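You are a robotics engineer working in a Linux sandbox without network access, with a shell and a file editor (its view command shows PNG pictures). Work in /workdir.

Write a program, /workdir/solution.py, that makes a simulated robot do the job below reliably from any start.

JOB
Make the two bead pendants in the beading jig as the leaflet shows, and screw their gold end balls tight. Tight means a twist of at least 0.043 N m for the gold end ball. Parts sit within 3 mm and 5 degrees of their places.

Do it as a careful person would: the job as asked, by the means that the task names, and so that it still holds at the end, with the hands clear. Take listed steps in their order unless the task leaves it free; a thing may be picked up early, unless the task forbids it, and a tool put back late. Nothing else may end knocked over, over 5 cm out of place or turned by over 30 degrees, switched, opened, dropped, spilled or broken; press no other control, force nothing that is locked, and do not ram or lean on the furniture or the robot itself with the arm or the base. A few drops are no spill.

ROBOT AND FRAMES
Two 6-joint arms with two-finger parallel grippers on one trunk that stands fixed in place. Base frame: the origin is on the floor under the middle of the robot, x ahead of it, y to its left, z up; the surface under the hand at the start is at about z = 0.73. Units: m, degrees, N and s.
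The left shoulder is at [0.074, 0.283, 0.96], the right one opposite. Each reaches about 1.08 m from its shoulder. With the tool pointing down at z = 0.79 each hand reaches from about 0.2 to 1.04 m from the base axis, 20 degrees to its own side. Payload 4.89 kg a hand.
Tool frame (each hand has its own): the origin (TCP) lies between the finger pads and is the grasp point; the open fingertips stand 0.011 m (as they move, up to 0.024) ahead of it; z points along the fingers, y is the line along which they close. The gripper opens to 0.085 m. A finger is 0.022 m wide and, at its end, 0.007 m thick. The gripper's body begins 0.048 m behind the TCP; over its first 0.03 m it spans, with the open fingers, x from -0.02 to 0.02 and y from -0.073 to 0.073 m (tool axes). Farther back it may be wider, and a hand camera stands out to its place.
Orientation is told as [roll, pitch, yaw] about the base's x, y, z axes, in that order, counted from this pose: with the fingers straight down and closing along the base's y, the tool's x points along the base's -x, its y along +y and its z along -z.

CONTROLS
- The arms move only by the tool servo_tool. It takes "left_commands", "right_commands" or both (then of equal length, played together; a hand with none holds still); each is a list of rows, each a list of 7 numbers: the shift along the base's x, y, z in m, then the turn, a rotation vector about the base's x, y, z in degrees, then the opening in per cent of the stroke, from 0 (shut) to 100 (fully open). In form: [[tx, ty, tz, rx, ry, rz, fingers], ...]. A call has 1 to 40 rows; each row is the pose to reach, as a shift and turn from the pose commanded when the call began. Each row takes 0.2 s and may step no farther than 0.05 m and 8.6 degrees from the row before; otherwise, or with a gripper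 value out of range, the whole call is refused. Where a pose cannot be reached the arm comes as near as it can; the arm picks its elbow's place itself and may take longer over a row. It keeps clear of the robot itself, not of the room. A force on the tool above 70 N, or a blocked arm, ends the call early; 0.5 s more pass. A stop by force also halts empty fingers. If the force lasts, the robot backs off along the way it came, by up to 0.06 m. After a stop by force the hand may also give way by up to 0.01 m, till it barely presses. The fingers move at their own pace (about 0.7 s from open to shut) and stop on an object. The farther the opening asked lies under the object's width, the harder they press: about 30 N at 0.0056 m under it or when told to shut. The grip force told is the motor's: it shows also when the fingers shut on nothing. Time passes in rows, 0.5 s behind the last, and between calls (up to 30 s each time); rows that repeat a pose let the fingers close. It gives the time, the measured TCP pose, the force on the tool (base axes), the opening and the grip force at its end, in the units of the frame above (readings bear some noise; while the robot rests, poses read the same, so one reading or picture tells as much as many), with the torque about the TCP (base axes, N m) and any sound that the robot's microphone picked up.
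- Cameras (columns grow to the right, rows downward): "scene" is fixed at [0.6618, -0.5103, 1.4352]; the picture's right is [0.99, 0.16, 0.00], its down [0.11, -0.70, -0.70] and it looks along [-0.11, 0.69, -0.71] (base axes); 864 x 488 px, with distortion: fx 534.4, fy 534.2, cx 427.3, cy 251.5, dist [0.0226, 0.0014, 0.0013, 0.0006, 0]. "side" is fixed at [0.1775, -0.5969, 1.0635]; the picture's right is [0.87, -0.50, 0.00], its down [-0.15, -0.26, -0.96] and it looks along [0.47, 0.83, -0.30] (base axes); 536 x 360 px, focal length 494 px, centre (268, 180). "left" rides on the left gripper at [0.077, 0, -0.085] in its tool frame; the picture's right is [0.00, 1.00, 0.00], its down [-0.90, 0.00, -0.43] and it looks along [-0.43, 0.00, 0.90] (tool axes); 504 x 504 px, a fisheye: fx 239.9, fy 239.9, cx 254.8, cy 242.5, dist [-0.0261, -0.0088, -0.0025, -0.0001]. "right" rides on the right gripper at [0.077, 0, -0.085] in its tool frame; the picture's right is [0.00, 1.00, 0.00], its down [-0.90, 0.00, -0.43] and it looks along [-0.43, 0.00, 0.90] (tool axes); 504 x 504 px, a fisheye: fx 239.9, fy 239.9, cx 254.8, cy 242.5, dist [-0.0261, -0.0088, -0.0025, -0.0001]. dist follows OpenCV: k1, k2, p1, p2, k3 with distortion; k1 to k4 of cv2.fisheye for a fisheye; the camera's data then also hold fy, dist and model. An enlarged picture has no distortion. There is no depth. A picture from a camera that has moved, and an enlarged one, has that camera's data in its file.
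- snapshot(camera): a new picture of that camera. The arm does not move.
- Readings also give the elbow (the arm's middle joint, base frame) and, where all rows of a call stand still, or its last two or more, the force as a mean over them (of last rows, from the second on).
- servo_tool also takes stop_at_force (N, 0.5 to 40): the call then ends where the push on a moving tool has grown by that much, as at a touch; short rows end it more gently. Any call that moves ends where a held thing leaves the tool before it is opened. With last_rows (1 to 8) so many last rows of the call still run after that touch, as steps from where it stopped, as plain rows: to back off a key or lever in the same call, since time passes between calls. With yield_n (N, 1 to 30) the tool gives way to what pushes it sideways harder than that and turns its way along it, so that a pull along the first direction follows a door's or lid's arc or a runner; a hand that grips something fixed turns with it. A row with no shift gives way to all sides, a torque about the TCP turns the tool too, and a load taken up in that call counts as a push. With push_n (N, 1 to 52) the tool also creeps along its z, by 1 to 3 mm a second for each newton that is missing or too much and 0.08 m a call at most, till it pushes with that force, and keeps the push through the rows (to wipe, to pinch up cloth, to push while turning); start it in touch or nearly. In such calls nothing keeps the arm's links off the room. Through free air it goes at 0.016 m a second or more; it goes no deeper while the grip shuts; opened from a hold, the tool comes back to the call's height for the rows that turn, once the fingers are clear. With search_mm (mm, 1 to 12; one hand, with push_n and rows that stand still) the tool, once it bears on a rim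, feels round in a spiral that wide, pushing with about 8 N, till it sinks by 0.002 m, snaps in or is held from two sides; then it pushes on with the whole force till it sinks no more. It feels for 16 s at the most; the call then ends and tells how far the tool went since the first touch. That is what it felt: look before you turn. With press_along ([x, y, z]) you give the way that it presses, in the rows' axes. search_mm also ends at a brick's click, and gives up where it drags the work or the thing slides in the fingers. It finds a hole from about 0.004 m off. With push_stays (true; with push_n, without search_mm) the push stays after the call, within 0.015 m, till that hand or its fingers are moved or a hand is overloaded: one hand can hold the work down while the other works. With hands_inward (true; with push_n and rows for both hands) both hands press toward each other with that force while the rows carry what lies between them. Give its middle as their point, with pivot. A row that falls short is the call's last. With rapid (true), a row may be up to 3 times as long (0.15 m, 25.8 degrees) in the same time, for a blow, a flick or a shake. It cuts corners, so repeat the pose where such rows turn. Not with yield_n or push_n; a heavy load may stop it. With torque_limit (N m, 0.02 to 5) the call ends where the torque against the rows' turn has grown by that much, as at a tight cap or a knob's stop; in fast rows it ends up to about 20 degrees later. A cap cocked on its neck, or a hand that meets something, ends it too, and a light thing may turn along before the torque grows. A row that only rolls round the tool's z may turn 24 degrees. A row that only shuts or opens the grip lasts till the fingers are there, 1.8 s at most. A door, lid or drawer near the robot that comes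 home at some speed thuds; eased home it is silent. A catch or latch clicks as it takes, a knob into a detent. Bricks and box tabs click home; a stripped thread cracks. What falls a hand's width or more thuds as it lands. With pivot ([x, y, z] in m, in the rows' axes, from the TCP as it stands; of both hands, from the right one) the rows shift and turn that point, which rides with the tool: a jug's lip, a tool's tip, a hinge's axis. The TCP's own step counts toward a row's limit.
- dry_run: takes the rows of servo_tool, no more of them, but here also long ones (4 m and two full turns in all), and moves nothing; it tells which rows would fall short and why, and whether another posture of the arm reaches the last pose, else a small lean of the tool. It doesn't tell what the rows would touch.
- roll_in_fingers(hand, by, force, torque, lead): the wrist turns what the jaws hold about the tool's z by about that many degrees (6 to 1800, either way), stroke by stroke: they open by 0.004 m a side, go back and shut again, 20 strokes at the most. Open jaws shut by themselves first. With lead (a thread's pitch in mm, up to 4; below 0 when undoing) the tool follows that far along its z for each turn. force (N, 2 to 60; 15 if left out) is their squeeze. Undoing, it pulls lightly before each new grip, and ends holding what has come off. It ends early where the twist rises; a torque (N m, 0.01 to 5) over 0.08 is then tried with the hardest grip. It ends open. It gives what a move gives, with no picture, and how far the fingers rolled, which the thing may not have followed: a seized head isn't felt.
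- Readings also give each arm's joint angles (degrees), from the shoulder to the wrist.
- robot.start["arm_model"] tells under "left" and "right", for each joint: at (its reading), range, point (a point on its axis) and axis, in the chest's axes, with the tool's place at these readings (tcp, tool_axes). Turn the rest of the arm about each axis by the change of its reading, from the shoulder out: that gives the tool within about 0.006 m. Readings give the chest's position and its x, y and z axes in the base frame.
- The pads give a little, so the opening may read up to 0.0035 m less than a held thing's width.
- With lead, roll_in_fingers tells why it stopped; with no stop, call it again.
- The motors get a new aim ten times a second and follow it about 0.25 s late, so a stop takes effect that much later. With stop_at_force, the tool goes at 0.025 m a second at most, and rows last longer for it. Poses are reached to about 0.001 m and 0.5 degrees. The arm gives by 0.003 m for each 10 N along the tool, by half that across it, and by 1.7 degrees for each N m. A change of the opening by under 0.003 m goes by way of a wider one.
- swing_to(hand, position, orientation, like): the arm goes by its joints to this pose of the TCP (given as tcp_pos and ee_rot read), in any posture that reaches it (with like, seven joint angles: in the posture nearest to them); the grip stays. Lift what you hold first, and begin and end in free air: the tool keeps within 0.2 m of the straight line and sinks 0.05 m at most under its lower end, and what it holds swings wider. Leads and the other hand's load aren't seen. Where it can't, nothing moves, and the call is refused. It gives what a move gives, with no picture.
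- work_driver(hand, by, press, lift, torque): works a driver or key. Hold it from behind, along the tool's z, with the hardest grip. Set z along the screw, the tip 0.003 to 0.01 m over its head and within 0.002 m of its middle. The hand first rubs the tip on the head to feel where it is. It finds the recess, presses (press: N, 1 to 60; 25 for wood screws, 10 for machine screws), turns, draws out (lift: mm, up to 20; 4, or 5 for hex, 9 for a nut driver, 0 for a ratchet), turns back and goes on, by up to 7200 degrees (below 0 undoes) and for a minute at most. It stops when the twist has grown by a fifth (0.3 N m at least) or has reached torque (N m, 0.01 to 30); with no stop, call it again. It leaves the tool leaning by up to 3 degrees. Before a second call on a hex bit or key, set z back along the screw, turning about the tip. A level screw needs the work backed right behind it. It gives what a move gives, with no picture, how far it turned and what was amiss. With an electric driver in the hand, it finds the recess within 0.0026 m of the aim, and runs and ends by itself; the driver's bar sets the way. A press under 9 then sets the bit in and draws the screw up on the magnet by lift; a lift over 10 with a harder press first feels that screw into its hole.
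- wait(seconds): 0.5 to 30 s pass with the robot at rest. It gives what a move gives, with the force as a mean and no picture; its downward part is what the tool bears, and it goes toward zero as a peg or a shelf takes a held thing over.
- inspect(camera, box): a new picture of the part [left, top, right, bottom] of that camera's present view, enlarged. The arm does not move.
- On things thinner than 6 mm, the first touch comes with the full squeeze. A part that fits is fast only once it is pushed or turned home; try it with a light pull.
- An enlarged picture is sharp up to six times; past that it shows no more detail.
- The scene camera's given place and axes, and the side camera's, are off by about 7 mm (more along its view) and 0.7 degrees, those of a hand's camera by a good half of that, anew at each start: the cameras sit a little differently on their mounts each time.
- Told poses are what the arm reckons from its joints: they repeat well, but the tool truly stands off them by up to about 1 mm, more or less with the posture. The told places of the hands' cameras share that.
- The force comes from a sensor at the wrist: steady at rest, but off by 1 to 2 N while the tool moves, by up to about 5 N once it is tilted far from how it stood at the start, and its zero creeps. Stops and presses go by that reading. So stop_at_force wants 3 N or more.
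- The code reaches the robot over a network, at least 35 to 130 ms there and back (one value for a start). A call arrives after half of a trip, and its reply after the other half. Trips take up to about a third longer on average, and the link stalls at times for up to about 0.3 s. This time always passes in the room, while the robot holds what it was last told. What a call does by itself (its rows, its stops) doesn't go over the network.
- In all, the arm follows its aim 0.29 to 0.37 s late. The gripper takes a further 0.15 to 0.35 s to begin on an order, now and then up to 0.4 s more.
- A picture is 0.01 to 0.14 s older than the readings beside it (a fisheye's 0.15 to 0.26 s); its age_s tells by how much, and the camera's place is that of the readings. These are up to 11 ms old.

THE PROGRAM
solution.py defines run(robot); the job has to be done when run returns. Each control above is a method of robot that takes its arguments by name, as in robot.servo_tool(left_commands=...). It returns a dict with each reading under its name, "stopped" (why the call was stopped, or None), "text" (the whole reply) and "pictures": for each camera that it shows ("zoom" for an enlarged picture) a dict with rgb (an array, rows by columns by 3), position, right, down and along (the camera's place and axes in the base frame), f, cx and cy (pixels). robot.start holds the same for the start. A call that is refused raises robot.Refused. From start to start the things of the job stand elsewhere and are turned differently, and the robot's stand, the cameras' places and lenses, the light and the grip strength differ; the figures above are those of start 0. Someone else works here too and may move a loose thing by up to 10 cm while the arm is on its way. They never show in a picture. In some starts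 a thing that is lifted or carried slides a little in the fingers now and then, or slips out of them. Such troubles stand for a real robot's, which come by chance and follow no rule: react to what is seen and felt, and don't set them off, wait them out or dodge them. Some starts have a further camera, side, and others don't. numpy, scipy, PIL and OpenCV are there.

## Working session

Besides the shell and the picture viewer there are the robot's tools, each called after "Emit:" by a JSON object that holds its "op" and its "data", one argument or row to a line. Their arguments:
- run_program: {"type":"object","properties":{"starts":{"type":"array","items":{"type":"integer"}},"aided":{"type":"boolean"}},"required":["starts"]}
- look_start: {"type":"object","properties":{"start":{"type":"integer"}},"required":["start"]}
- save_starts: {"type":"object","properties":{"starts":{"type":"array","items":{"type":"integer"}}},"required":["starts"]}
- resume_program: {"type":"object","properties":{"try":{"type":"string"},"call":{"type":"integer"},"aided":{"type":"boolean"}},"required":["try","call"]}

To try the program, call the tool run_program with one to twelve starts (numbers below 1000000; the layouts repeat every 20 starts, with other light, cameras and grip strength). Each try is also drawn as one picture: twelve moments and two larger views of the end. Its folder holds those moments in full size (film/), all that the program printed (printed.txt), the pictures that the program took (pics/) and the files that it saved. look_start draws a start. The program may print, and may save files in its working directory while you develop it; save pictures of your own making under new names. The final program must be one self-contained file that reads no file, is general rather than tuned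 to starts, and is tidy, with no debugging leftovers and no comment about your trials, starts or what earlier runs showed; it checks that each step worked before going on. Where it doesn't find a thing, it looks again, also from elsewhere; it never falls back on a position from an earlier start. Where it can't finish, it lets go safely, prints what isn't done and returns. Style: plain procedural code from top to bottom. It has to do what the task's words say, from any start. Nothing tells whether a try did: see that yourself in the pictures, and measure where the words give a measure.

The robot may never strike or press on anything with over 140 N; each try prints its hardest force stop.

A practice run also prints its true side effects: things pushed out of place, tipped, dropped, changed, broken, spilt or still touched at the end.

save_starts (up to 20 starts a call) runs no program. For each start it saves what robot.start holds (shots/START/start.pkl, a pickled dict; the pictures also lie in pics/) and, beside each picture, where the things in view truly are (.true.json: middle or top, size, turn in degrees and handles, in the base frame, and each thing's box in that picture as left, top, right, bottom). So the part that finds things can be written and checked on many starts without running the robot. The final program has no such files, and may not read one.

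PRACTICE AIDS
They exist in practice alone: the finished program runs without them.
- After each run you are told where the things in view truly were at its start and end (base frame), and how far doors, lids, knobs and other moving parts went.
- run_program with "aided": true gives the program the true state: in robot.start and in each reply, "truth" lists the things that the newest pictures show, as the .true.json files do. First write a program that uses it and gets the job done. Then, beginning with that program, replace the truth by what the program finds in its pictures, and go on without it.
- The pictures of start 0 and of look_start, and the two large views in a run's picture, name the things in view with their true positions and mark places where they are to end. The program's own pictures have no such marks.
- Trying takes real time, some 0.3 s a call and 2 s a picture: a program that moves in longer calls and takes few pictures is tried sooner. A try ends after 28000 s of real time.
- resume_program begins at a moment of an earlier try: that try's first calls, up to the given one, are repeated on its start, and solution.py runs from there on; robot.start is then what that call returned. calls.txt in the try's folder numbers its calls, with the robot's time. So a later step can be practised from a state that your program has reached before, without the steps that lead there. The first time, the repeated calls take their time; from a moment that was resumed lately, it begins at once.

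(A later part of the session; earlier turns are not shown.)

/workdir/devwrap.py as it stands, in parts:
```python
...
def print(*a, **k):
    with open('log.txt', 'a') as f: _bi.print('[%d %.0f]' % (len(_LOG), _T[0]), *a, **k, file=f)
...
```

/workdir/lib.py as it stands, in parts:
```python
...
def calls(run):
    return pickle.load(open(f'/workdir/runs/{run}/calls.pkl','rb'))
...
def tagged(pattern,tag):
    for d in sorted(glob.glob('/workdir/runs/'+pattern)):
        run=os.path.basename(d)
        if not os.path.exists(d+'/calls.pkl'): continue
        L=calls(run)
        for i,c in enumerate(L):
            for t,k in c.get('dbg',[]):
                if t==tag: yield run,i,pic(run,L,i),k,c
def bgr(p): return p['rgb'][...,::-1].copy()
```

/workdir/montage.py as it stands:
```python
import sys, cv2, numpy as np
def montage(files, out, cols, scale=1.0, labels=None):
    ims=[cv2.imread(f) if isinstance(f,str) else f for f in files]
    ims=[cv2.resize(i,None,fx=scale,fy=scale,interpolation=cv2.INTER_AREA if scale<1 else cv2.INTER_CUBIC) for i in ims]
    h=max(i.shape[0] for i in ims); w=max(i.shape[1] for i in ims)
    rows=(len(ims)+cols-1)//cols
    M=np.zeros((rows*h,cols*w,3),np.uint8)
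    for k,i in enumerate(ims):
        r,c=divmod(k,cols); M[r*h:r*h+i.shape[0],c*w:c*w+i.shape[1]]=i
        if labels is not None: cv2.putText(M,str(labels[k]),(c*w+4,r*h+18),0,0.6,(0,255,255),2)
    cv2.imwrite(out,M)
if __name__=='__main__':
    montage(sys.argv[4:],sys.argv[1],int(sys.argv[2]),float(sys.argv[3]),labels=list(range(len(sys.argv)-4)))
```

View /workdir/tmp/a.png

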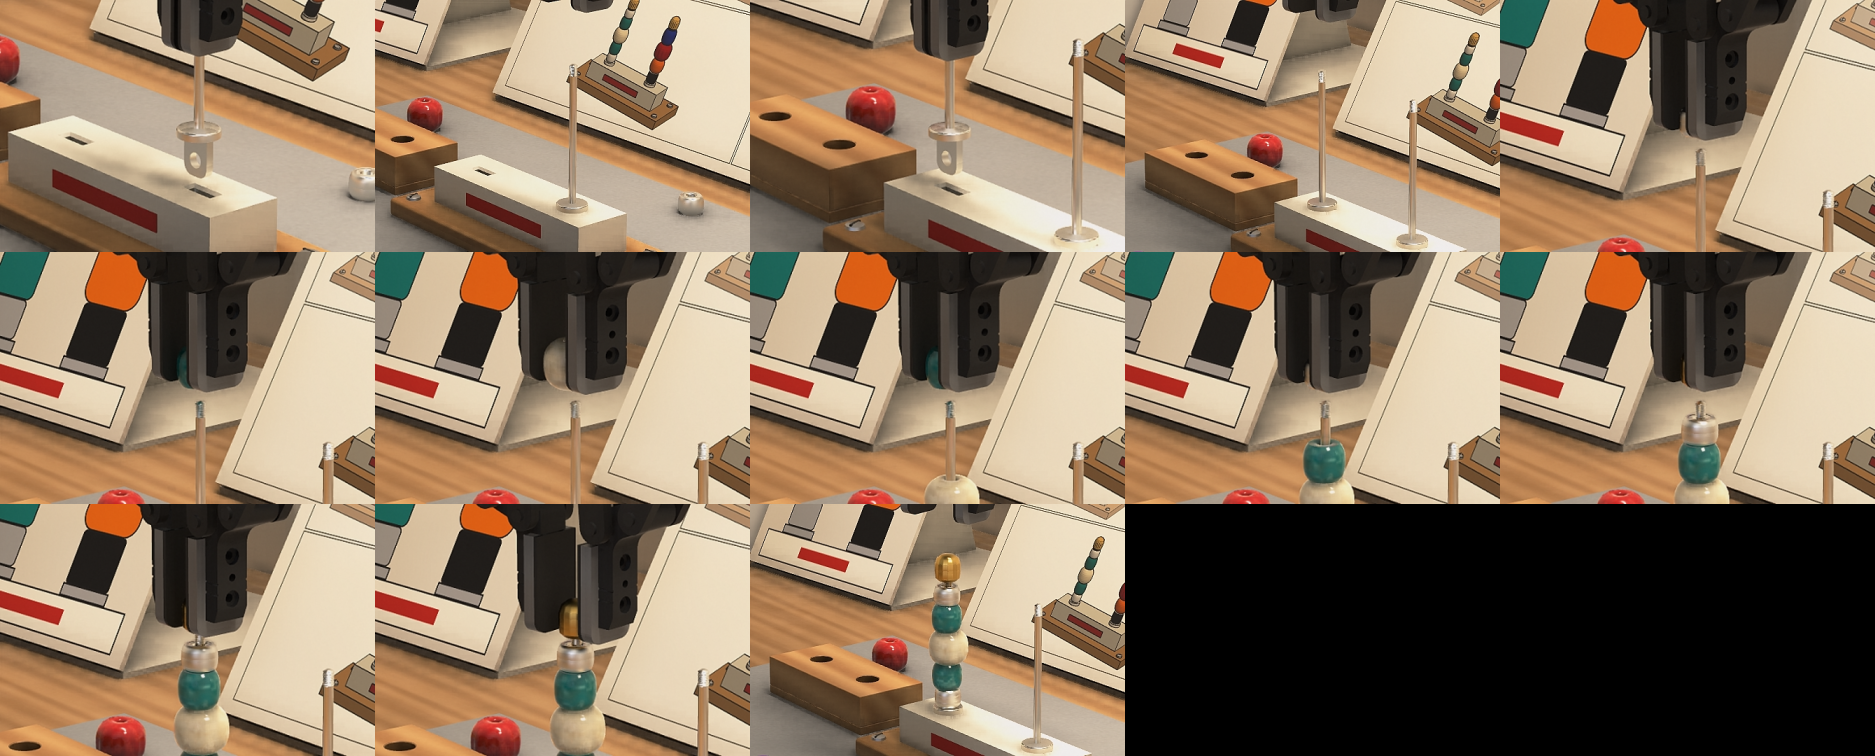

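View /workdir/tmp/b.png

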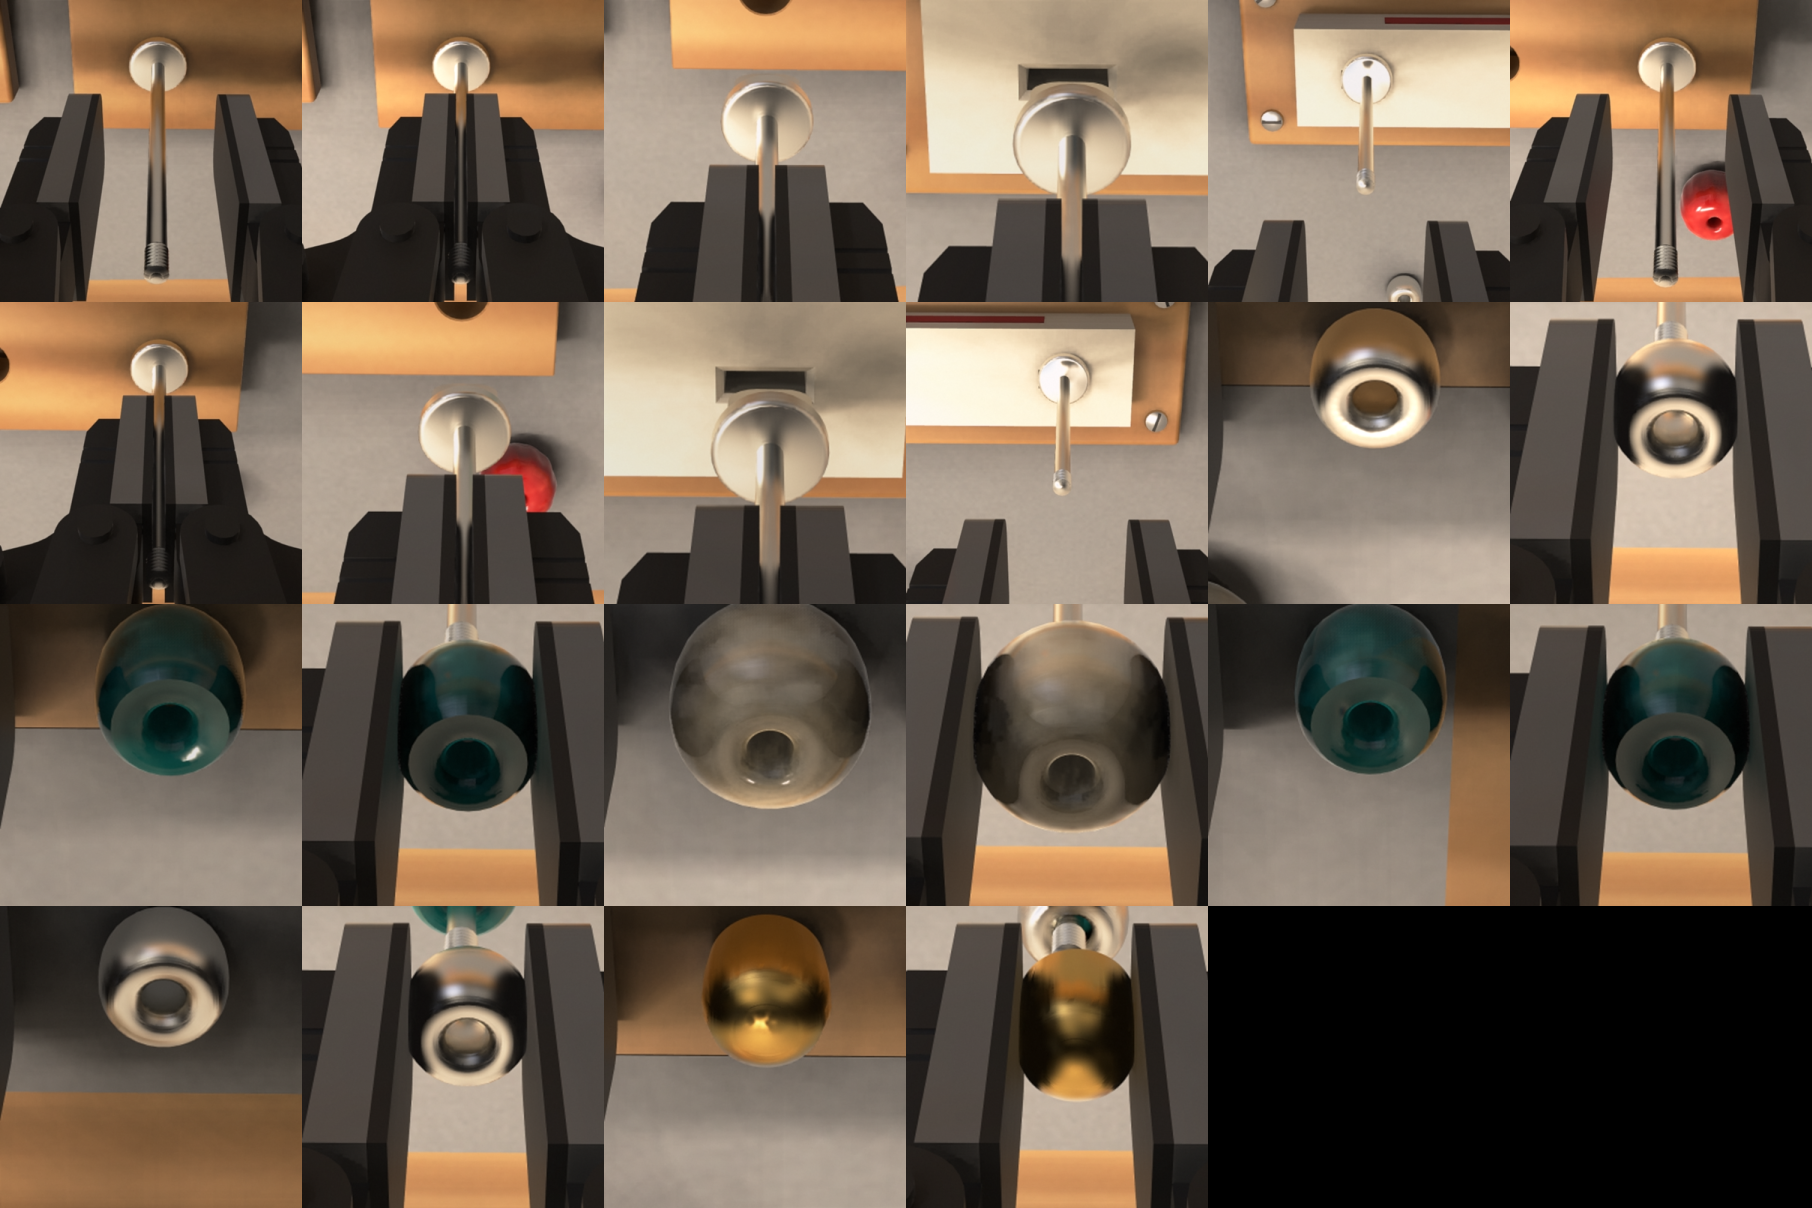

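```bash
cd /workdir && ls && ls runs && ls runs/010_start7 && ls runs/010_start7/pics | head -80 && cat lib.py devwrap.py build.sh
```

```text
__pycache__
build.sh
devlib.py
devrun.py
devwrap.py
exp.py
fit1.py
lib.py
montage.py
pics
runs
shots
solution.py
src
start0
t.py
tmp
002_start11
003_start11
004_start11
005_start11
006_start11
007_start11
008_start11
009_start11
010_start13
010_start14
010_start19
010_start3
010_start5
010_start7
calls.pkl
calls.txt
film
film.png
log.txt
pics
printed.txt
solution.py
000_left.json
000_left.png
000_right.json
000_right.png
000_scene.json
000_scene.png
000_side.json
000_side.png
003_right.json
003_right.png
006_zoom.json
006_zoom.png
008_zoom.json
008_zoom.png
011_zoom.json
011_zoom.png
013_zoom.json
013_zoom.png
020_right.json
020_right.png
021_zoom.json
021_zoom.png
023_right.json
023_right.png
024_zoom.json
024_zoom.png
027_zoom.json
027_zoom.png
029_zoom.json
029_zoom.png
032_zoom.json
032_zoom.png
034_zoom.json
034_zoom.png
037_zoom.json
037_zoom.png
039_zoom.json
039_zoom.png
042_zoom.json
042_zoom.png
046_zoom.json
046_zoom.png
048_zoom.json
048_zoom.png
051_zoom.json
051_zoom.png
053_zoom.json
053_zoom.png
060_left.json
060_left.png
061_zoom.json
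061_zoom.png
063_left.json
063_left.png
064_zoom.json
064_zoom.png
067_zoom.json
067_zoom.png
069_zoom.json
069_zoom.png
072_zoom.json
072_zoom.png
074_zoom.json
074_zoom.png
077_zoom.json
077_zoom.png
import glob,json,pickle,os
for _f in sorted(glob.glob('/workdir/src/[a-y]_*.py')): exec(compile(open(_f).read(),_f,'exec'))
np.set_printoptions(precision=4,suppress=True,linewidth=170)
from montage import montage
def truth(s):
    th={}
    for f in glob.glob(f'/workdir/shots/{s%20}/pics/*.true.json'):
        for t in json.load(open(f))['things']: th[(t['name'],tuple(t['centre']))]=t
    return list(th.values())
def calls(run):
    return pickle.load(open(f'/workdir/runs/{run}/calls.pkl','rb'))
def pic(run,L,i,fix=True):
    c=L[i]; name=list(c['cams'])[0]
    p=dict(c['cams'][name],rgb=cv2.imread(f'/workdir/runs/{run}/pics/{i+1:03d}_{name}.png')[...,::-1].copy())
    h=c['kw']['camera']
    return corrected(p,c['mount'][h]) if fix and h in HANDS else p
def tagged(pattern,tag):
    for d in sorted(glob.glob('/workdir/runs/'+pattern)):
        run=os.path.basename(d)
        if not os.path.exists(d+'/calls.pkl'): continue
        L=calls(run)
        for i,c in enumerate(L):
            for t,k in c.get('dbg',[]):
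                if t==tag: yield run,i,pic(run,L,i),k,c
def bgr(p): return p['rgb'][...,::-1].copy()


# ---- development only
import pickle as _pk, builtins as _bi, traceback as _tb, time as _time
np.set_printoptions(precision=4, suppress=True, linewidth=200)
_LOG = []
_T = [0.0]
def print(*a, **k):
    with open('log.txt', 'a') as f: _bi.print('[%d %.0f]' % (len(_LOG), _T[0]), *a, **k, file=f)
def dbg(tag, **k):
    _LOG[-1].setdefault('dbg', []).append((tag, k))
class _Wrap:
    def __init__(s, r): s._r = r; s.start = r.start; s.Refused = r.Refused
    def __getattr__(s, name):
        def call(**kw):
            r = getattr(s._r, name)(**kw)
            _T[0] = r.get('time_s', _T[0])
            if r.get('truth') is not None: s.truth = r['truth']
            _LOG.append(dict(name=name, kw=kw, reading=dict(reading), mount={h: m.copy() for h, m in mount.items()},
                             reply={k: v for k, v in r.items() if k != 'pictures'},
                             cams={c: {k: v for k, v in p.items() if k != 'rgb'} for c, p in r.get('pictures', {}).items()}))
            odd = [x for x in r.get('text', '').split('\n') if x and not x.startswith(('left', 'right', 'chest', 'time_s', 'head')) and name in ('servo_tool', 'wait')]
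            if odd:
                h = 'left' if 'left_commands' in kw else 'right'
                print('   *', h, r.get(h + '_tcp_pos'), r.get(h + '_finger_gap'), r.get(h + '_contact_force'), ' | '.join(x[:110] for x in odd))
            return r
        return call
_run = run
def run(robot):
    try: _run(_Wrap(robot))
    except Exception: print(_tb.format_exc()); _bi.print(_tb.format_exc()[-600:])
    finally: _pk.dump(_LOG, open('calls.pkl', 'wb'))
#!/bin/bash
# dev build: library + given main + logging wrapper
cd /workdir; cat src/[a-y]_*.py ${1:-src/z_run.py} devwrap.py > solution.py; python3 -m py_compile solution.py; date
```

```bash
cd /workdir && for f in src/*.py exp.py montage.py; do echo "#### $f"; cat $f; done
```

```text
#### src/a_head.py
"""Make the two bead pendants in the beading jig and screw their gold end balls tight."""
import cv2
import numpy as np
from scipy.ndimage import gaussian_filter1d, map_coordinates, maximum_filter
from scipy.optimize import least_squares
from scipy.spatial.transform import Rotation

# ---------------------------------------------------------------- the parts (m)

TABLE = 0.73
JIG_TOP = TABLE + 0.030
JIG_SIZE = (0.032, 0.116)        # the white top: across, along
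JIG_BASE = (0.062, 0.152)
SLOT = 0.036                     # from the jig's middle to each slot

# ---------------------------------------------------------------- the robot

HANDS = ("left", "right")
FINGERS_DOWN = np.diag([-1.0, 1.0, -1.0])
STROKE = 0.0852
TIP = 0.024                      # the nearly shut fingertips stand this far ahead of the TCP
UP = np.array([0.0, 0.0, 1.0])

reading = {}                     # the newest readings
aim = {}                         # hand -> commanded [position, (roll, pitch, yaw), opening]
lens = {}                        # hand -> the hand camera's data in the tool frame
mount = {}                       # hand -> correction of the camera's told pose (turn, shift)
#### src/b_arm.py


# ---------------------------------------------------------------- moving

def note(reply):
    reading.update({k: v for k, v in reply.items() if k.startswith(HANDS)})
    return reply


def tcp(hand):
    return np.array(reading[hand + "_tcp_pos"], float)


def gap(hand):
    return reading[hand + "_finger_gap"]


def turn_of(angles):
    return Rotation.from_euler("xyz", angles, degrees=True)


def tool_axes(angles):
    return turn_of(angles).as_matrix() @ FINGERS_DOWN


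def measured_angles(hand):
    """Roll, pitch and yaw as measured, in the form nearest to the commanded ones."""
    was = aim[hand][1]
    rest = turn_of(was).inv() * turn_of(reading[hand + "_ee_rot"])
    fit = least_squares(lambda a: ((turn_of(was) * rest).inv() * turn_of(a)).as_rotvec(degrees=True), was)
    return fit.x


def play(robot, hand, poses, **options):
    """Run poses (position, angles, opening in m) as one call; tell why it stopped, if it did."""
    place, angles, _ = aim[hand]
    back = turn_of(angles).inv()
    rows = [[*(p - place), *(turn_of(a) * back).as_rotvec(degrees=True), np.clip(100 * g / STROKE, 0, 100)]
            for p, a, g in poses]
    reply = note(robot.servo_tool(**{hand + "_commands": np.array(rows).tolist()}, **options))
    aim[hand] = [np.array(poses[-1][0], float), np.array(poses[-1][1], float), poses[-1][2]]
    if reply["stopped"] or "push_n" in options:
        near = min([angles] + [a for _, a, _ in poses],
                   key=lambda a: (turn_of(a).inv() * turn_of(reading[hand + "_ee_rot"])).magnitude())
        aim[hand][1] = np.array(near, float)
        aim[hand][:2] = tcp(hand), measured_angles(hand)
    return reply["stopped"]


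def move(robot, hand, *places, angles=None, opening=None, step=0.04, turn_step=8.0, rest=0, **options):
    """Go through the places in straight lines; the tool turns on the longest of them."""
    place, was, width = aim[hand]
    places = [np.asarray(p, float) for p in places] or [place]
    angles = was if angles is None else np.asarray(angles, float)
    width = width if opening is None else opening
    legs = list(zip([place] + places[:-1], places))
    turning = int(np.argmax([np.linalg.norm((b - a)[:2]) for a, b in legs]))
    poses = []
    for i, (a, b) in enumerate(legs):
        first, last = (was if i <= turning else angles), (was if i < turning else angles)
        n = int(max(1, np.ceil(np.linalg.norm(b - a) / step), np.ceil(np.linalg.norm(last - first) / turn_step)))
        poses += [(a + (b - a) * k / n, first + (last - first) * k / n, width) for k in range(1, n + 1)]
    poses += poses[-1:] * rest
    while poses:
        n = min(len(poses), 40)
        while np.abs(poses[n - 1][1] - aim[hand][1]).max() > 330:
            n -= 1
        stopped = play(robot, hand, poses[:n], **options)
        if stopped:
            return stopped
        poses = poses[n:]
    return None
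#### src/c_cam.py


# ---------------------------------------------------------------- cameras

def axes_of(picture):
    return np.c_[picture["right"], picture["down"], picture["along"]]


def corrected(picture, correction):
    """The picture with its camera's pose put right by a turn and a shift in the camera's axes."""
    axes = axes_of(picture)
    right, down, along = (axes @ Rotation.from_rotvec(correction[:3]).as_matrix()).T
    return dict(picture, position=picture["position"] + axes @ correction[3:6], right=right, down=down, along=along)


def project(picture, points):
    points = np.asarray(points, float)
    x, y, z = np.moveaxis((points - picture["position"]) @ axes_of(picture), -1, 0)
    if picture.get("model") == "fisheye":
        off = np.hypot(x, y) + 1e-12
        t = np.arctan2(off, z)
        bent = t * np.polyval([*picture["dist"][::-1], 1.0], t * t) / off
        return np.stack([picture["cx"] - 0.5 + picture["f"] * bent * x,
                         picture["cy"] - 0.5 + picture["fy"] * bent * y], -1)
    z = np.maximum(z, 1e-6)
    return np.stack([picture["cx"] + picture["f"] * x / z, picture["cy"] + picture["f"] * y / z], -1)


def on_plane(picture, pixel, height):
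    """Where the ray through a pixel of an enlarged picture meets the level plane at that height."""
    ray = axes_of(picture) @ [(pixel[0] - picture["cx"]) / picture["f"], (pixel[1] - picture["cy"]) / picture["f"], 1]
    return picture["position"] + ray * (height - picture["position"][2]) / ray[2]


def hand_camera(hand):
    """The hand camera's data as the tool stands now."""
    axes = tool_axes(reading[hand + "_ee_rot"])
    told = dict(lens[hand], position=tcp(hand) + axes @ lens[hand]["position"],
                **{k: axes @ lens[hand][k] for k in ("right", "down", "along")})
    return corrected(told, mount[hand])


def snapshot(robot, hand):
    return corrected(robot.snapshot(camera=hand)["pictures"][hand], mount[hand])


def enlarge(robot, hand, point, radius):
    """An enlarged picture of what lies within the radius of the point."""
    camera = hand_camera(hand)
    half = max(30, camera["f"] * np.arctan(radius / np.linalg.norm(point - camera["position"])))
    u, v = np.clip(project(camera, point), half, np.array(camera["rgb"].shape[1::-1]) - half)
    box = [int(round(b)) for b in (u - half, v - half, u + half, v + half)]
    return corrected(robot.inspect(camera=hand, box=box)["pictures"]["zoom"], mount[hand])


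def flat(yaw):
    c, s = np.cos(np.radians(yaw)), np.sin(np.radians(yaw))
    return np.array([[c, -s], [s, c]])


def at_height(xy, height):
    xy = np.asarray(xy, float)[..., :2]
    return np.concatenate([xy, np.full(xy.shape[:-1] + (1,), height)], -1)


def grid(corner, size, cell):
    """Level points: rows run along x, columns along y."""
    return np.stack(np.meshgrid(*[c + np.arange(0, s, cell) for c, s in zip(corner, size)], indexing="ij"), -1)


def sample(picture, points):
    """The colours at a grid of points, and which of them the picture shows."""
    uv = project(picture, points).astype(np.float32)
    rows, columns = picture["rgb"].shape[:2]
    seen = (uv[..., 0] > 0) & (uv[..., 0] < columns - 1) & (uv[..., 1] > 0) & (uv[..., 1] < rows - 1)
    if picture.get("model") == "fisheye":
        seen &= np.hypot(uv[..., 0] - picture["cx"], uv[..., 1] - picture["cy"]) < 0.47 * columns
    colours = cv2.remap(picture["rgb"], uv[..., 0], uv[..., 1], cv2.INTER_LINEAR, borderMode=cv2.BORDER_REPLICATE)
    return colours.astype(np.float32), seen
#### src/d_jig.py


# ---------------------------------------------------------------- the jig

def spot_jig(picture):
    """The best match of the jig's white top with its two slots: (score, x, y, yaw)."""
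    cell = 0.002
    points = grid((0.25, -0.45), (0.8, 1.1), cell)
    colours, seen = sample(picture, at_height(points, JIG_TOP))
    ahead = (at_height(points, JIG_TOP) - picture["position"]) @ axes_of(picture)
    seen &= ahead[..., 1] < 0.3 * ahead[..., 2]          # the gripper fills the picture below that
    seen = cv2.erode(seen.astype(np.uint8), np.ones((13, 51), np.uint8))
    blue = colours[..., 2]
    best = (0.0, 0.0, 0.0, 0.0)
    for yaw in range(-60, 61, 4):
        u, v = np.abs(np.moveaxis(grid((-0.07, -0.07), (0.141, 0.141), cell) @ flat(yaw), -1, 0))
        outside = np.maximum(u - JIG_SIZE[0] / 2, v - JIG_SIZE[1] / 2)
        slots = (u < 0.0025) & (np.abs(v - SLOT) < 0.007)
        pattern = cv2.GaussianBlur(((outside < 0) & ~slots).astype(np.float32), (0, 0), 0.8)
        near = (outside < 0.009).astype(np.float32)
        pattern = (pattern - pattern[near > 0].mean()) * near
        mean = cv2.filter2D(blue, -1, near / near.sum())
        spread = np.sqrt(np.maximum(cv2.filter2D(blue * blue, -1, near) - near.sum() * mean ** 2, 100 * near.sum()))
        score = cv2.filter2D(blue, -1, pattern) / (spread * np.linalg.norm(pattern)) * seen
        i = np.unravel_index(score.argmax(), score.shape)
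        best = max(best, (float(score[i]), *points[i], float(yaw)))
    return best


def jig_rim(jig):
    """Points on the rim of the jig's top and the outward direction at each."""
    t = np.linspace(-0.42, 0.42, 14)[:, None]
    points, outward = [], []
    for side in np.array([[1, 0], [-1, 0], [0, 1], [0, -1]]):
        points.append((side / 2 + t * side[::-1]) * JIG_SIZE)
        outward.append(side + 0 * t)
    axes = flat(jig[2]).T
    return at_height(np.vstack(points) @ axes + jig[:2], JIG_TOP), at_height(np.vstack(outward) @ axes, 0)


def rim_edges(picture, jig, reach):
    """The steps from white to darker within reach (m) of the jig's rim: pixels and their normals."""
    points, outward = jig_rim(jig)
    uv = project(picture, points)
    along = project(picture, points + 1e-4 * np.cross(outward, UP)) - uv
    along /= np.linalg.norm(along, axis=1, keepdims=True)
    normal = along[:, ::-1] * [1, -1]
    normal *= np.sign(np.sum((project(picture, points + 1e-4 * outward) - uv) * normal, 1, keepdims=True))
    span = reach * picture["f"] / np.linalg.norm(points.mean(0) - picture["position"])
    s = np.arange(-span - 1, span + 1, 0.25)
    white = picture["rgb"][..., 1:].mean(2)
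    line = uv[:, None] + normal[:, None] * s[:, None]
    profile = sum(map_coordinates(white, np.moveaxis(line + k * along[:, None], -1, 0)[::-1], order=1, mode="nearest")
                  for k in (-1, 0, 1))
    fall = -gaussian_filter1d(profile, 4, axis=1, order=1)
    return uv + normal * s[fall.argmax(1), None], normal


def fit_jig(pictures, jig, correction):
    """Fit the jig's pose and the camera's mount to pictures with told camera poses.

    Gives both and the median misfit in pixels."""
    jigs = [np.array(spot_jig(corrected(p, correction))[1:]) for p in pictures]
    x = np.r_[correction, jig]
    for reach in (0.005, 0.003, 0.0012, 0.0008):
        edges = [rim_edges(corrected(p, x[:6]), j, reach) for p, j in zip(pictures, jigs)]

        def misfit(x):
            rim = jig_rim(x[6:])[0]
            return np.concatenate([np.sum((project(corrected(p, x[:6]), rim) - uv) * normal, 1)
                                   for p, (uv, normal) in zip(pictures, edges)] + [x[:3] / 0.012, x[3:6] / 0.012])

        fit = least_squares(misfit, x, loss="soft_l1", f_scale=0.4, x_scale=[1e-3] * 8 + [0.1])
        x, jigs = fit.x, [fit.x[6:]] * len(pictures)
    return x[6:], x[:6], float(np.median(np.abs(fit.fun)))
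#### exp.py

def run(robot):
    note(robot.start)
    for hand in HANDS:
        aim[hand] = [tcp(hand), np.array(reading[hand + "_ee_rot"], float), gap(hand)]
        picture, axes = robot.start["pictures"][hand], tool_axes(reading[hand + "_ee_rot"])
        lens[hand] = dict(picture, position=(picture["position"] - tcp(hand)) @ axes, **{k: picture[k] @ axes for k in ("right", "down", "along")})
        mount[hand] = np.zeros(6)
    T = robot.start['truth']
    move(robot,'left',[0.45,0.38,1.0],angles=[0,0,0])
    move(robot,'right',[0.65,0.0,0.98],angles=[0,0,0],rest=1)
    s=spot_jig(snapshot(robot,'right')); print(s); J=np.array(s[1:])
    park={'left':[J[0]-0.2,J[1]+0.28,1.0],'right':[J[0]-0.2,J[1]-0.42,1.0]}
    for hand in ('right','left'):
        views=[]
        for dx,dy,z,yaw in [(0.03,0.0,0.96,0),(0.0,-0.02,0.86,-70),(-0.01,0.0,0.85,0),(0.0,0.02,0.86,70)]:
            move(robot,hand,[J[0]+dx,J[1]+dy,z+0.01],angles=[0,0,yaw],rest=2)
            views.append(enlarge(robot,hand,at_height(J,JIG_TOP),0.08)); dbg('cal')
        jig,mount[hand],e=fit_jig(views,J,np.zeros(6)); print(hand,jig,np.degrees(mount[hand][:3]),mount[hand][3:]*1000,e)
        move(robot,hand,at_height(jig,0.87),at_height(jig,0.792),angles=[0,0,0],opening=0)
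        move(robot,hand,at_height(jig,0.776),step=0.002,stop_at_force=3); print('touch',tcp(hand),reading[hand+'_contact_force'])
        move(robot,hand,at_height(jig,0.9),opening=STROKE)
        side=1 if hand=='left' else -1
        for dx,dy,z in [(0.06,0.13,0.96),(-0.07,0.2,0.98)]:
            move(robot,hand,[J[0]+dx,J[1]+side*dy,z],rest=2)
            c=snapshot(robot,hand); dbg('survey')
            enlarge(robot,hand,at_height(c['position']+[0.04,0,0],TABLE),0.26); dbg('surveyzoom')
        for t in T:
            if t['name'][-4:] in('bead','ball') and (t['centre'][1]>J[1]-0.05)==(hand=='left') and t['name'][:3] not in('pur','gre'):
                p=np.array(t['centre'])
                move(robot,hand,at_height(tcp(hand),max(0.87,tcp(hand)[2])),at_height(p,0.87),at_height(p,0.805),opening=0.036,rest=2)
                enlarge(robot,hand,p,0.03); dbg('hover',t=t)
        if hand=='left':
            p=np.mean([t['centre'] for t in T if t['name']=='pendant bar'],0)
            move(robot,hand,at_height(tcp(hand),0.88),at_height(p,0.88),opening=0.036,rest=2)
            enlarge(robot,hand,at_height(p,0.755),0.07); dbg('block',t=[t for t in T if t['name']=='pendant bar'])
        move(robot,hand,at_height(tcp(hand),0.9),park[hand],opening=STROKE)
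#### montage.py
import sys, cv2, numpy as np
def montage(files, out, cols, scale=1.0, labels=None):
    ims=[cv2.imread(f) if isinstance(f,str) else f for f in files]
    ims=[cv2.resize(i,None,fx=scale,fy=scale,interpolation=cv2.INTER_AREA if scale<1 else cv2.INTER_CUBIC) for i in ims]
    h=max(i.shape[0] for i in ims); w=max(i.shape[1] for i in ims)
    rows=(len(ims)+cols-1)//cols
    M=np.zeros((rows*h,cols*w,3),np.uint8)
    for k,i in enumerate(ims):
        r,c=divmod(k,cols); M[r*h:r*h+i.shape[0],c*w:c*w+i.shape[1]]=i
        if labels is not None: cv2.putText(M,str(labels[k]),(c*w+4,r*h+18),0,0.6,(0,255,255),2)
    cv2.imwrite(out,M)
if __name__=='__main__':
    montage(sys.argv[4:],sys.argv[1],int(sys.argv[2]),float(sys.argv[3]),labels=list(range(len(sys.argv)-4)))
```

```bash
cd /workdir && head -30 runs/010_start7/calls.txt | cut -c1-150; ls runs/010_start7/pics | wc -l; cat runs/010_start7/log.txt; python3 -c "
from lib import *
L=calls('010_start7')
print([(i,c['name'],list(c['cams'])) for i,c in enumerate(L) if c['cams']])
"; ls runs/010_start7/pics/*.png
```

```text
1 1.7 s servo_tool
2 3.4 s servo_tool
3 3.4 s snapshot
4 6.5 s servo_tool
5 6.5 s inspect
6 9.4 s servo_tool
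7 9.5 s inspect
8 12.4 s servo_tool
9 12.5 s inspect
10 15.4 s servo_tool
11 15.5 s inspect
12 23.6 s servo_tool
13 25.4 s servo_tool
14 26.9 s servo_tool
15 29.0 s servo_tool
16 29.1 s snapshot
17 29.2 s inspect
18 31.1 s servo_tool
19 31.2 s snapshot
20 31.3 s inspect
21 34.8 s servo_tool
22 34.9 s inspect
23 37.4 s servo_tool
24 37.5 s inspect
25 40.4 s servo_tool
26 40.5 s inspect
27 43.2 s servo_tool
28 43.3 s inspect
29 46.8 s servo_tool
30 46.9 s inspect
66
[3 3] (0.9085246324539185, np.float64(0.64), np.float64(0.09200000000000003), 0.0)
[11 15] right [0.6374 0.0966 0.0303] [-0.1108  0.6101 -0.593 ] [-0.8418 -1.785  -1.5689] 0.35606066215392995
[13 25]    * right [0.637, 0.0963, 0.7846] 0.0 [-0.5, -0.3, 0.5] stopped in row 6 (right hand): the force on the tool changed by as much as was asked; the commanded pose now l
[13 25] touch [0.637  0.0963 0.7846] [-0.5, -0.3, 0.5]
[43 69] left [0.6377 0.0961 0.3244] [ 0.2095  0.151  -0.5225] [0.6995 0.7216 9.211 ] 0.27581039025736903
[45 79]    * left [0.6379, 0.0967, 0.7834] 0.0 [0.2, -0.3, 0.4] stopped in row 7 (left hand): the force on the tool changed by as much as was asked; the commanded pose now li
[45 79] touch [0.6379 0.0967 0.7834] [0.2, -0.3, 0.4]
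[(2, 'snapshot', ['right']), (4, 'inspect', ['zoom']), (6, 'inspect', ['zoom']), (8, 'inspect', ['zoom']), (10, 'inspect', ['zoom']), (15, 'snapshot', ['right']), (16, 'inspect', ['zoom']), (18, 'snapshot', ['right']), (19, 'inspect', ['zoom']), (21, 'inspect', ['zoom']), (23, 'inspect', ['zoom']), (25, 'inspect', ['zoom']), (27, 'inspect', ['zoom']), (29, 'inspect', ['zoom']), (31, 'inspect', ['zoom']), (33, 'inspect', ['zoom']), (36, 'inspect', ['zoom']), (38, 'inspect', ['zoom']), (40, 'inspect', ['zoom']), (42, 'inspect', ['zoom']), (47, 'snapshot', ['left']), (48, 'inspect', ['zoom']), (50, 'snapshot', ['left']), (51, 'inspect', ['zoom']), (53, 'inspect', ['zoom']), (55, 'inspect', ['zoom']), (57, 'inspect', ['zoom']), (59, 'inspect', ['zoom']), (61, 'inspect', ['zoom'])]
runs/010_start7/pics/000_left.png
runs/010_start7/pics/000_right.png
runs/010_start7/pics/000_scene.png
runs/010_start7/pics/000_side.png
runs/010_start7/pics/003_right.png
runs/010_start7/pics/006_zoom.png
runs/010_start7/pics/008_zoom.png
runs/010_start7/pics/011_zoom.png
runs/010_start7/pics/013_zoom.png
runs/010_start7/pics/020_right.png
runs/010_start7/pics/021_zoom.png
runs/010_start7/pics/023_right.png
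runs/010_start7/pics/024_zoom.png
runs/010_start7/pics/027_zoom.png
runs/010_start7/pics/029_zoom.png
runs/010_start7/pics/032_zoom.png
runs/010_start7/pics/034_zoom.png
runs/010_start7/pics/037_zoom.png
runs/010_start7/pics/039_zoom.png
runs/010_start7/pics/042_zoom.png
runs/010_start7/pics/046_zoom.png
runs/010_start7/pics/048_zoom.png
runs/010_start7/pics/051_zoom.png
runs/010_start7/pics/053_zoom.png
runs/010_start7/pics/060_left.png
runs/010_start7/pics/061_zoom.png
runs/010_start7/pics/063_left.png
runs/010_start7/pics/064_zoom.png
runs/010_start7/pics/067_zoom.png
runs/010_start7/pics/069_zoom.png
runs/010_start7/pics/072_zoom.png
runs/010_start7/pics/074_zoom.png
runs/010_start7/pics/077_zoom.png
```

```bash
cd /workdir && python3 - <<'E'
s=open('lib.py').read()
s=s.replace("""    p=dict(c['cams'][name],rgb=cv2.imread(f'/workdir/runs/{run}/pics/{i+1:03d}_{name}.png')[...,::-1].copy())
""","""    files=sorted([f for f in glob.glob(f'/workdir/runs/{run}/pics/*.png') if not os.path.basename(f).startswith('000_')],key=lambda f:int(os.path.basename(f).split('_')[0]))
    k=sum(len(x['cams']) for x in L[:i])
    assert files[k].endswith(name+'.png'),(files[k],name)
    p=dict(c['cams'][name],rgb=cv2.imread(files[k])[...,::-1].copy())
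""")
open('lib.py','w').write(s)
E
python3 - <<'E'
from lib import *
ims=[];lab=[]
for run,i,p,k,c in tagged('010_start7','survey'): ims.append(bgr(p)); lab.append(f'{i} wide')
for run,i,p,k,c in tagged('010_start7','surveyzoom'): ims.append(cv2.resize(bgr(p),(504,504),interpolation=cv2.INTER_AREA)); lab.append(f'{i} {p["rgb"].shape} f{p["f"]:.0f}')
montage(ims,'tmp/m1.png',4,1,lab)
ims=[];lab=[]
for run,i,p,k,c in tagged('010_*','hover'):
    if run[-2:] in ('t7','t5','t3'):
        ims.append(cv2.resize(bgr(p),(200,200),interpolation=cv2.INTER_AREA)); lab.append(f'{run[9:]} {k["t"]["name"][:6]}')
print(p['rgb'].shape,p['f'])
montage(ims,'tmp/m2.png',9,1,lab)
E
```

```text
(504, 504, 3) 1322.9
```

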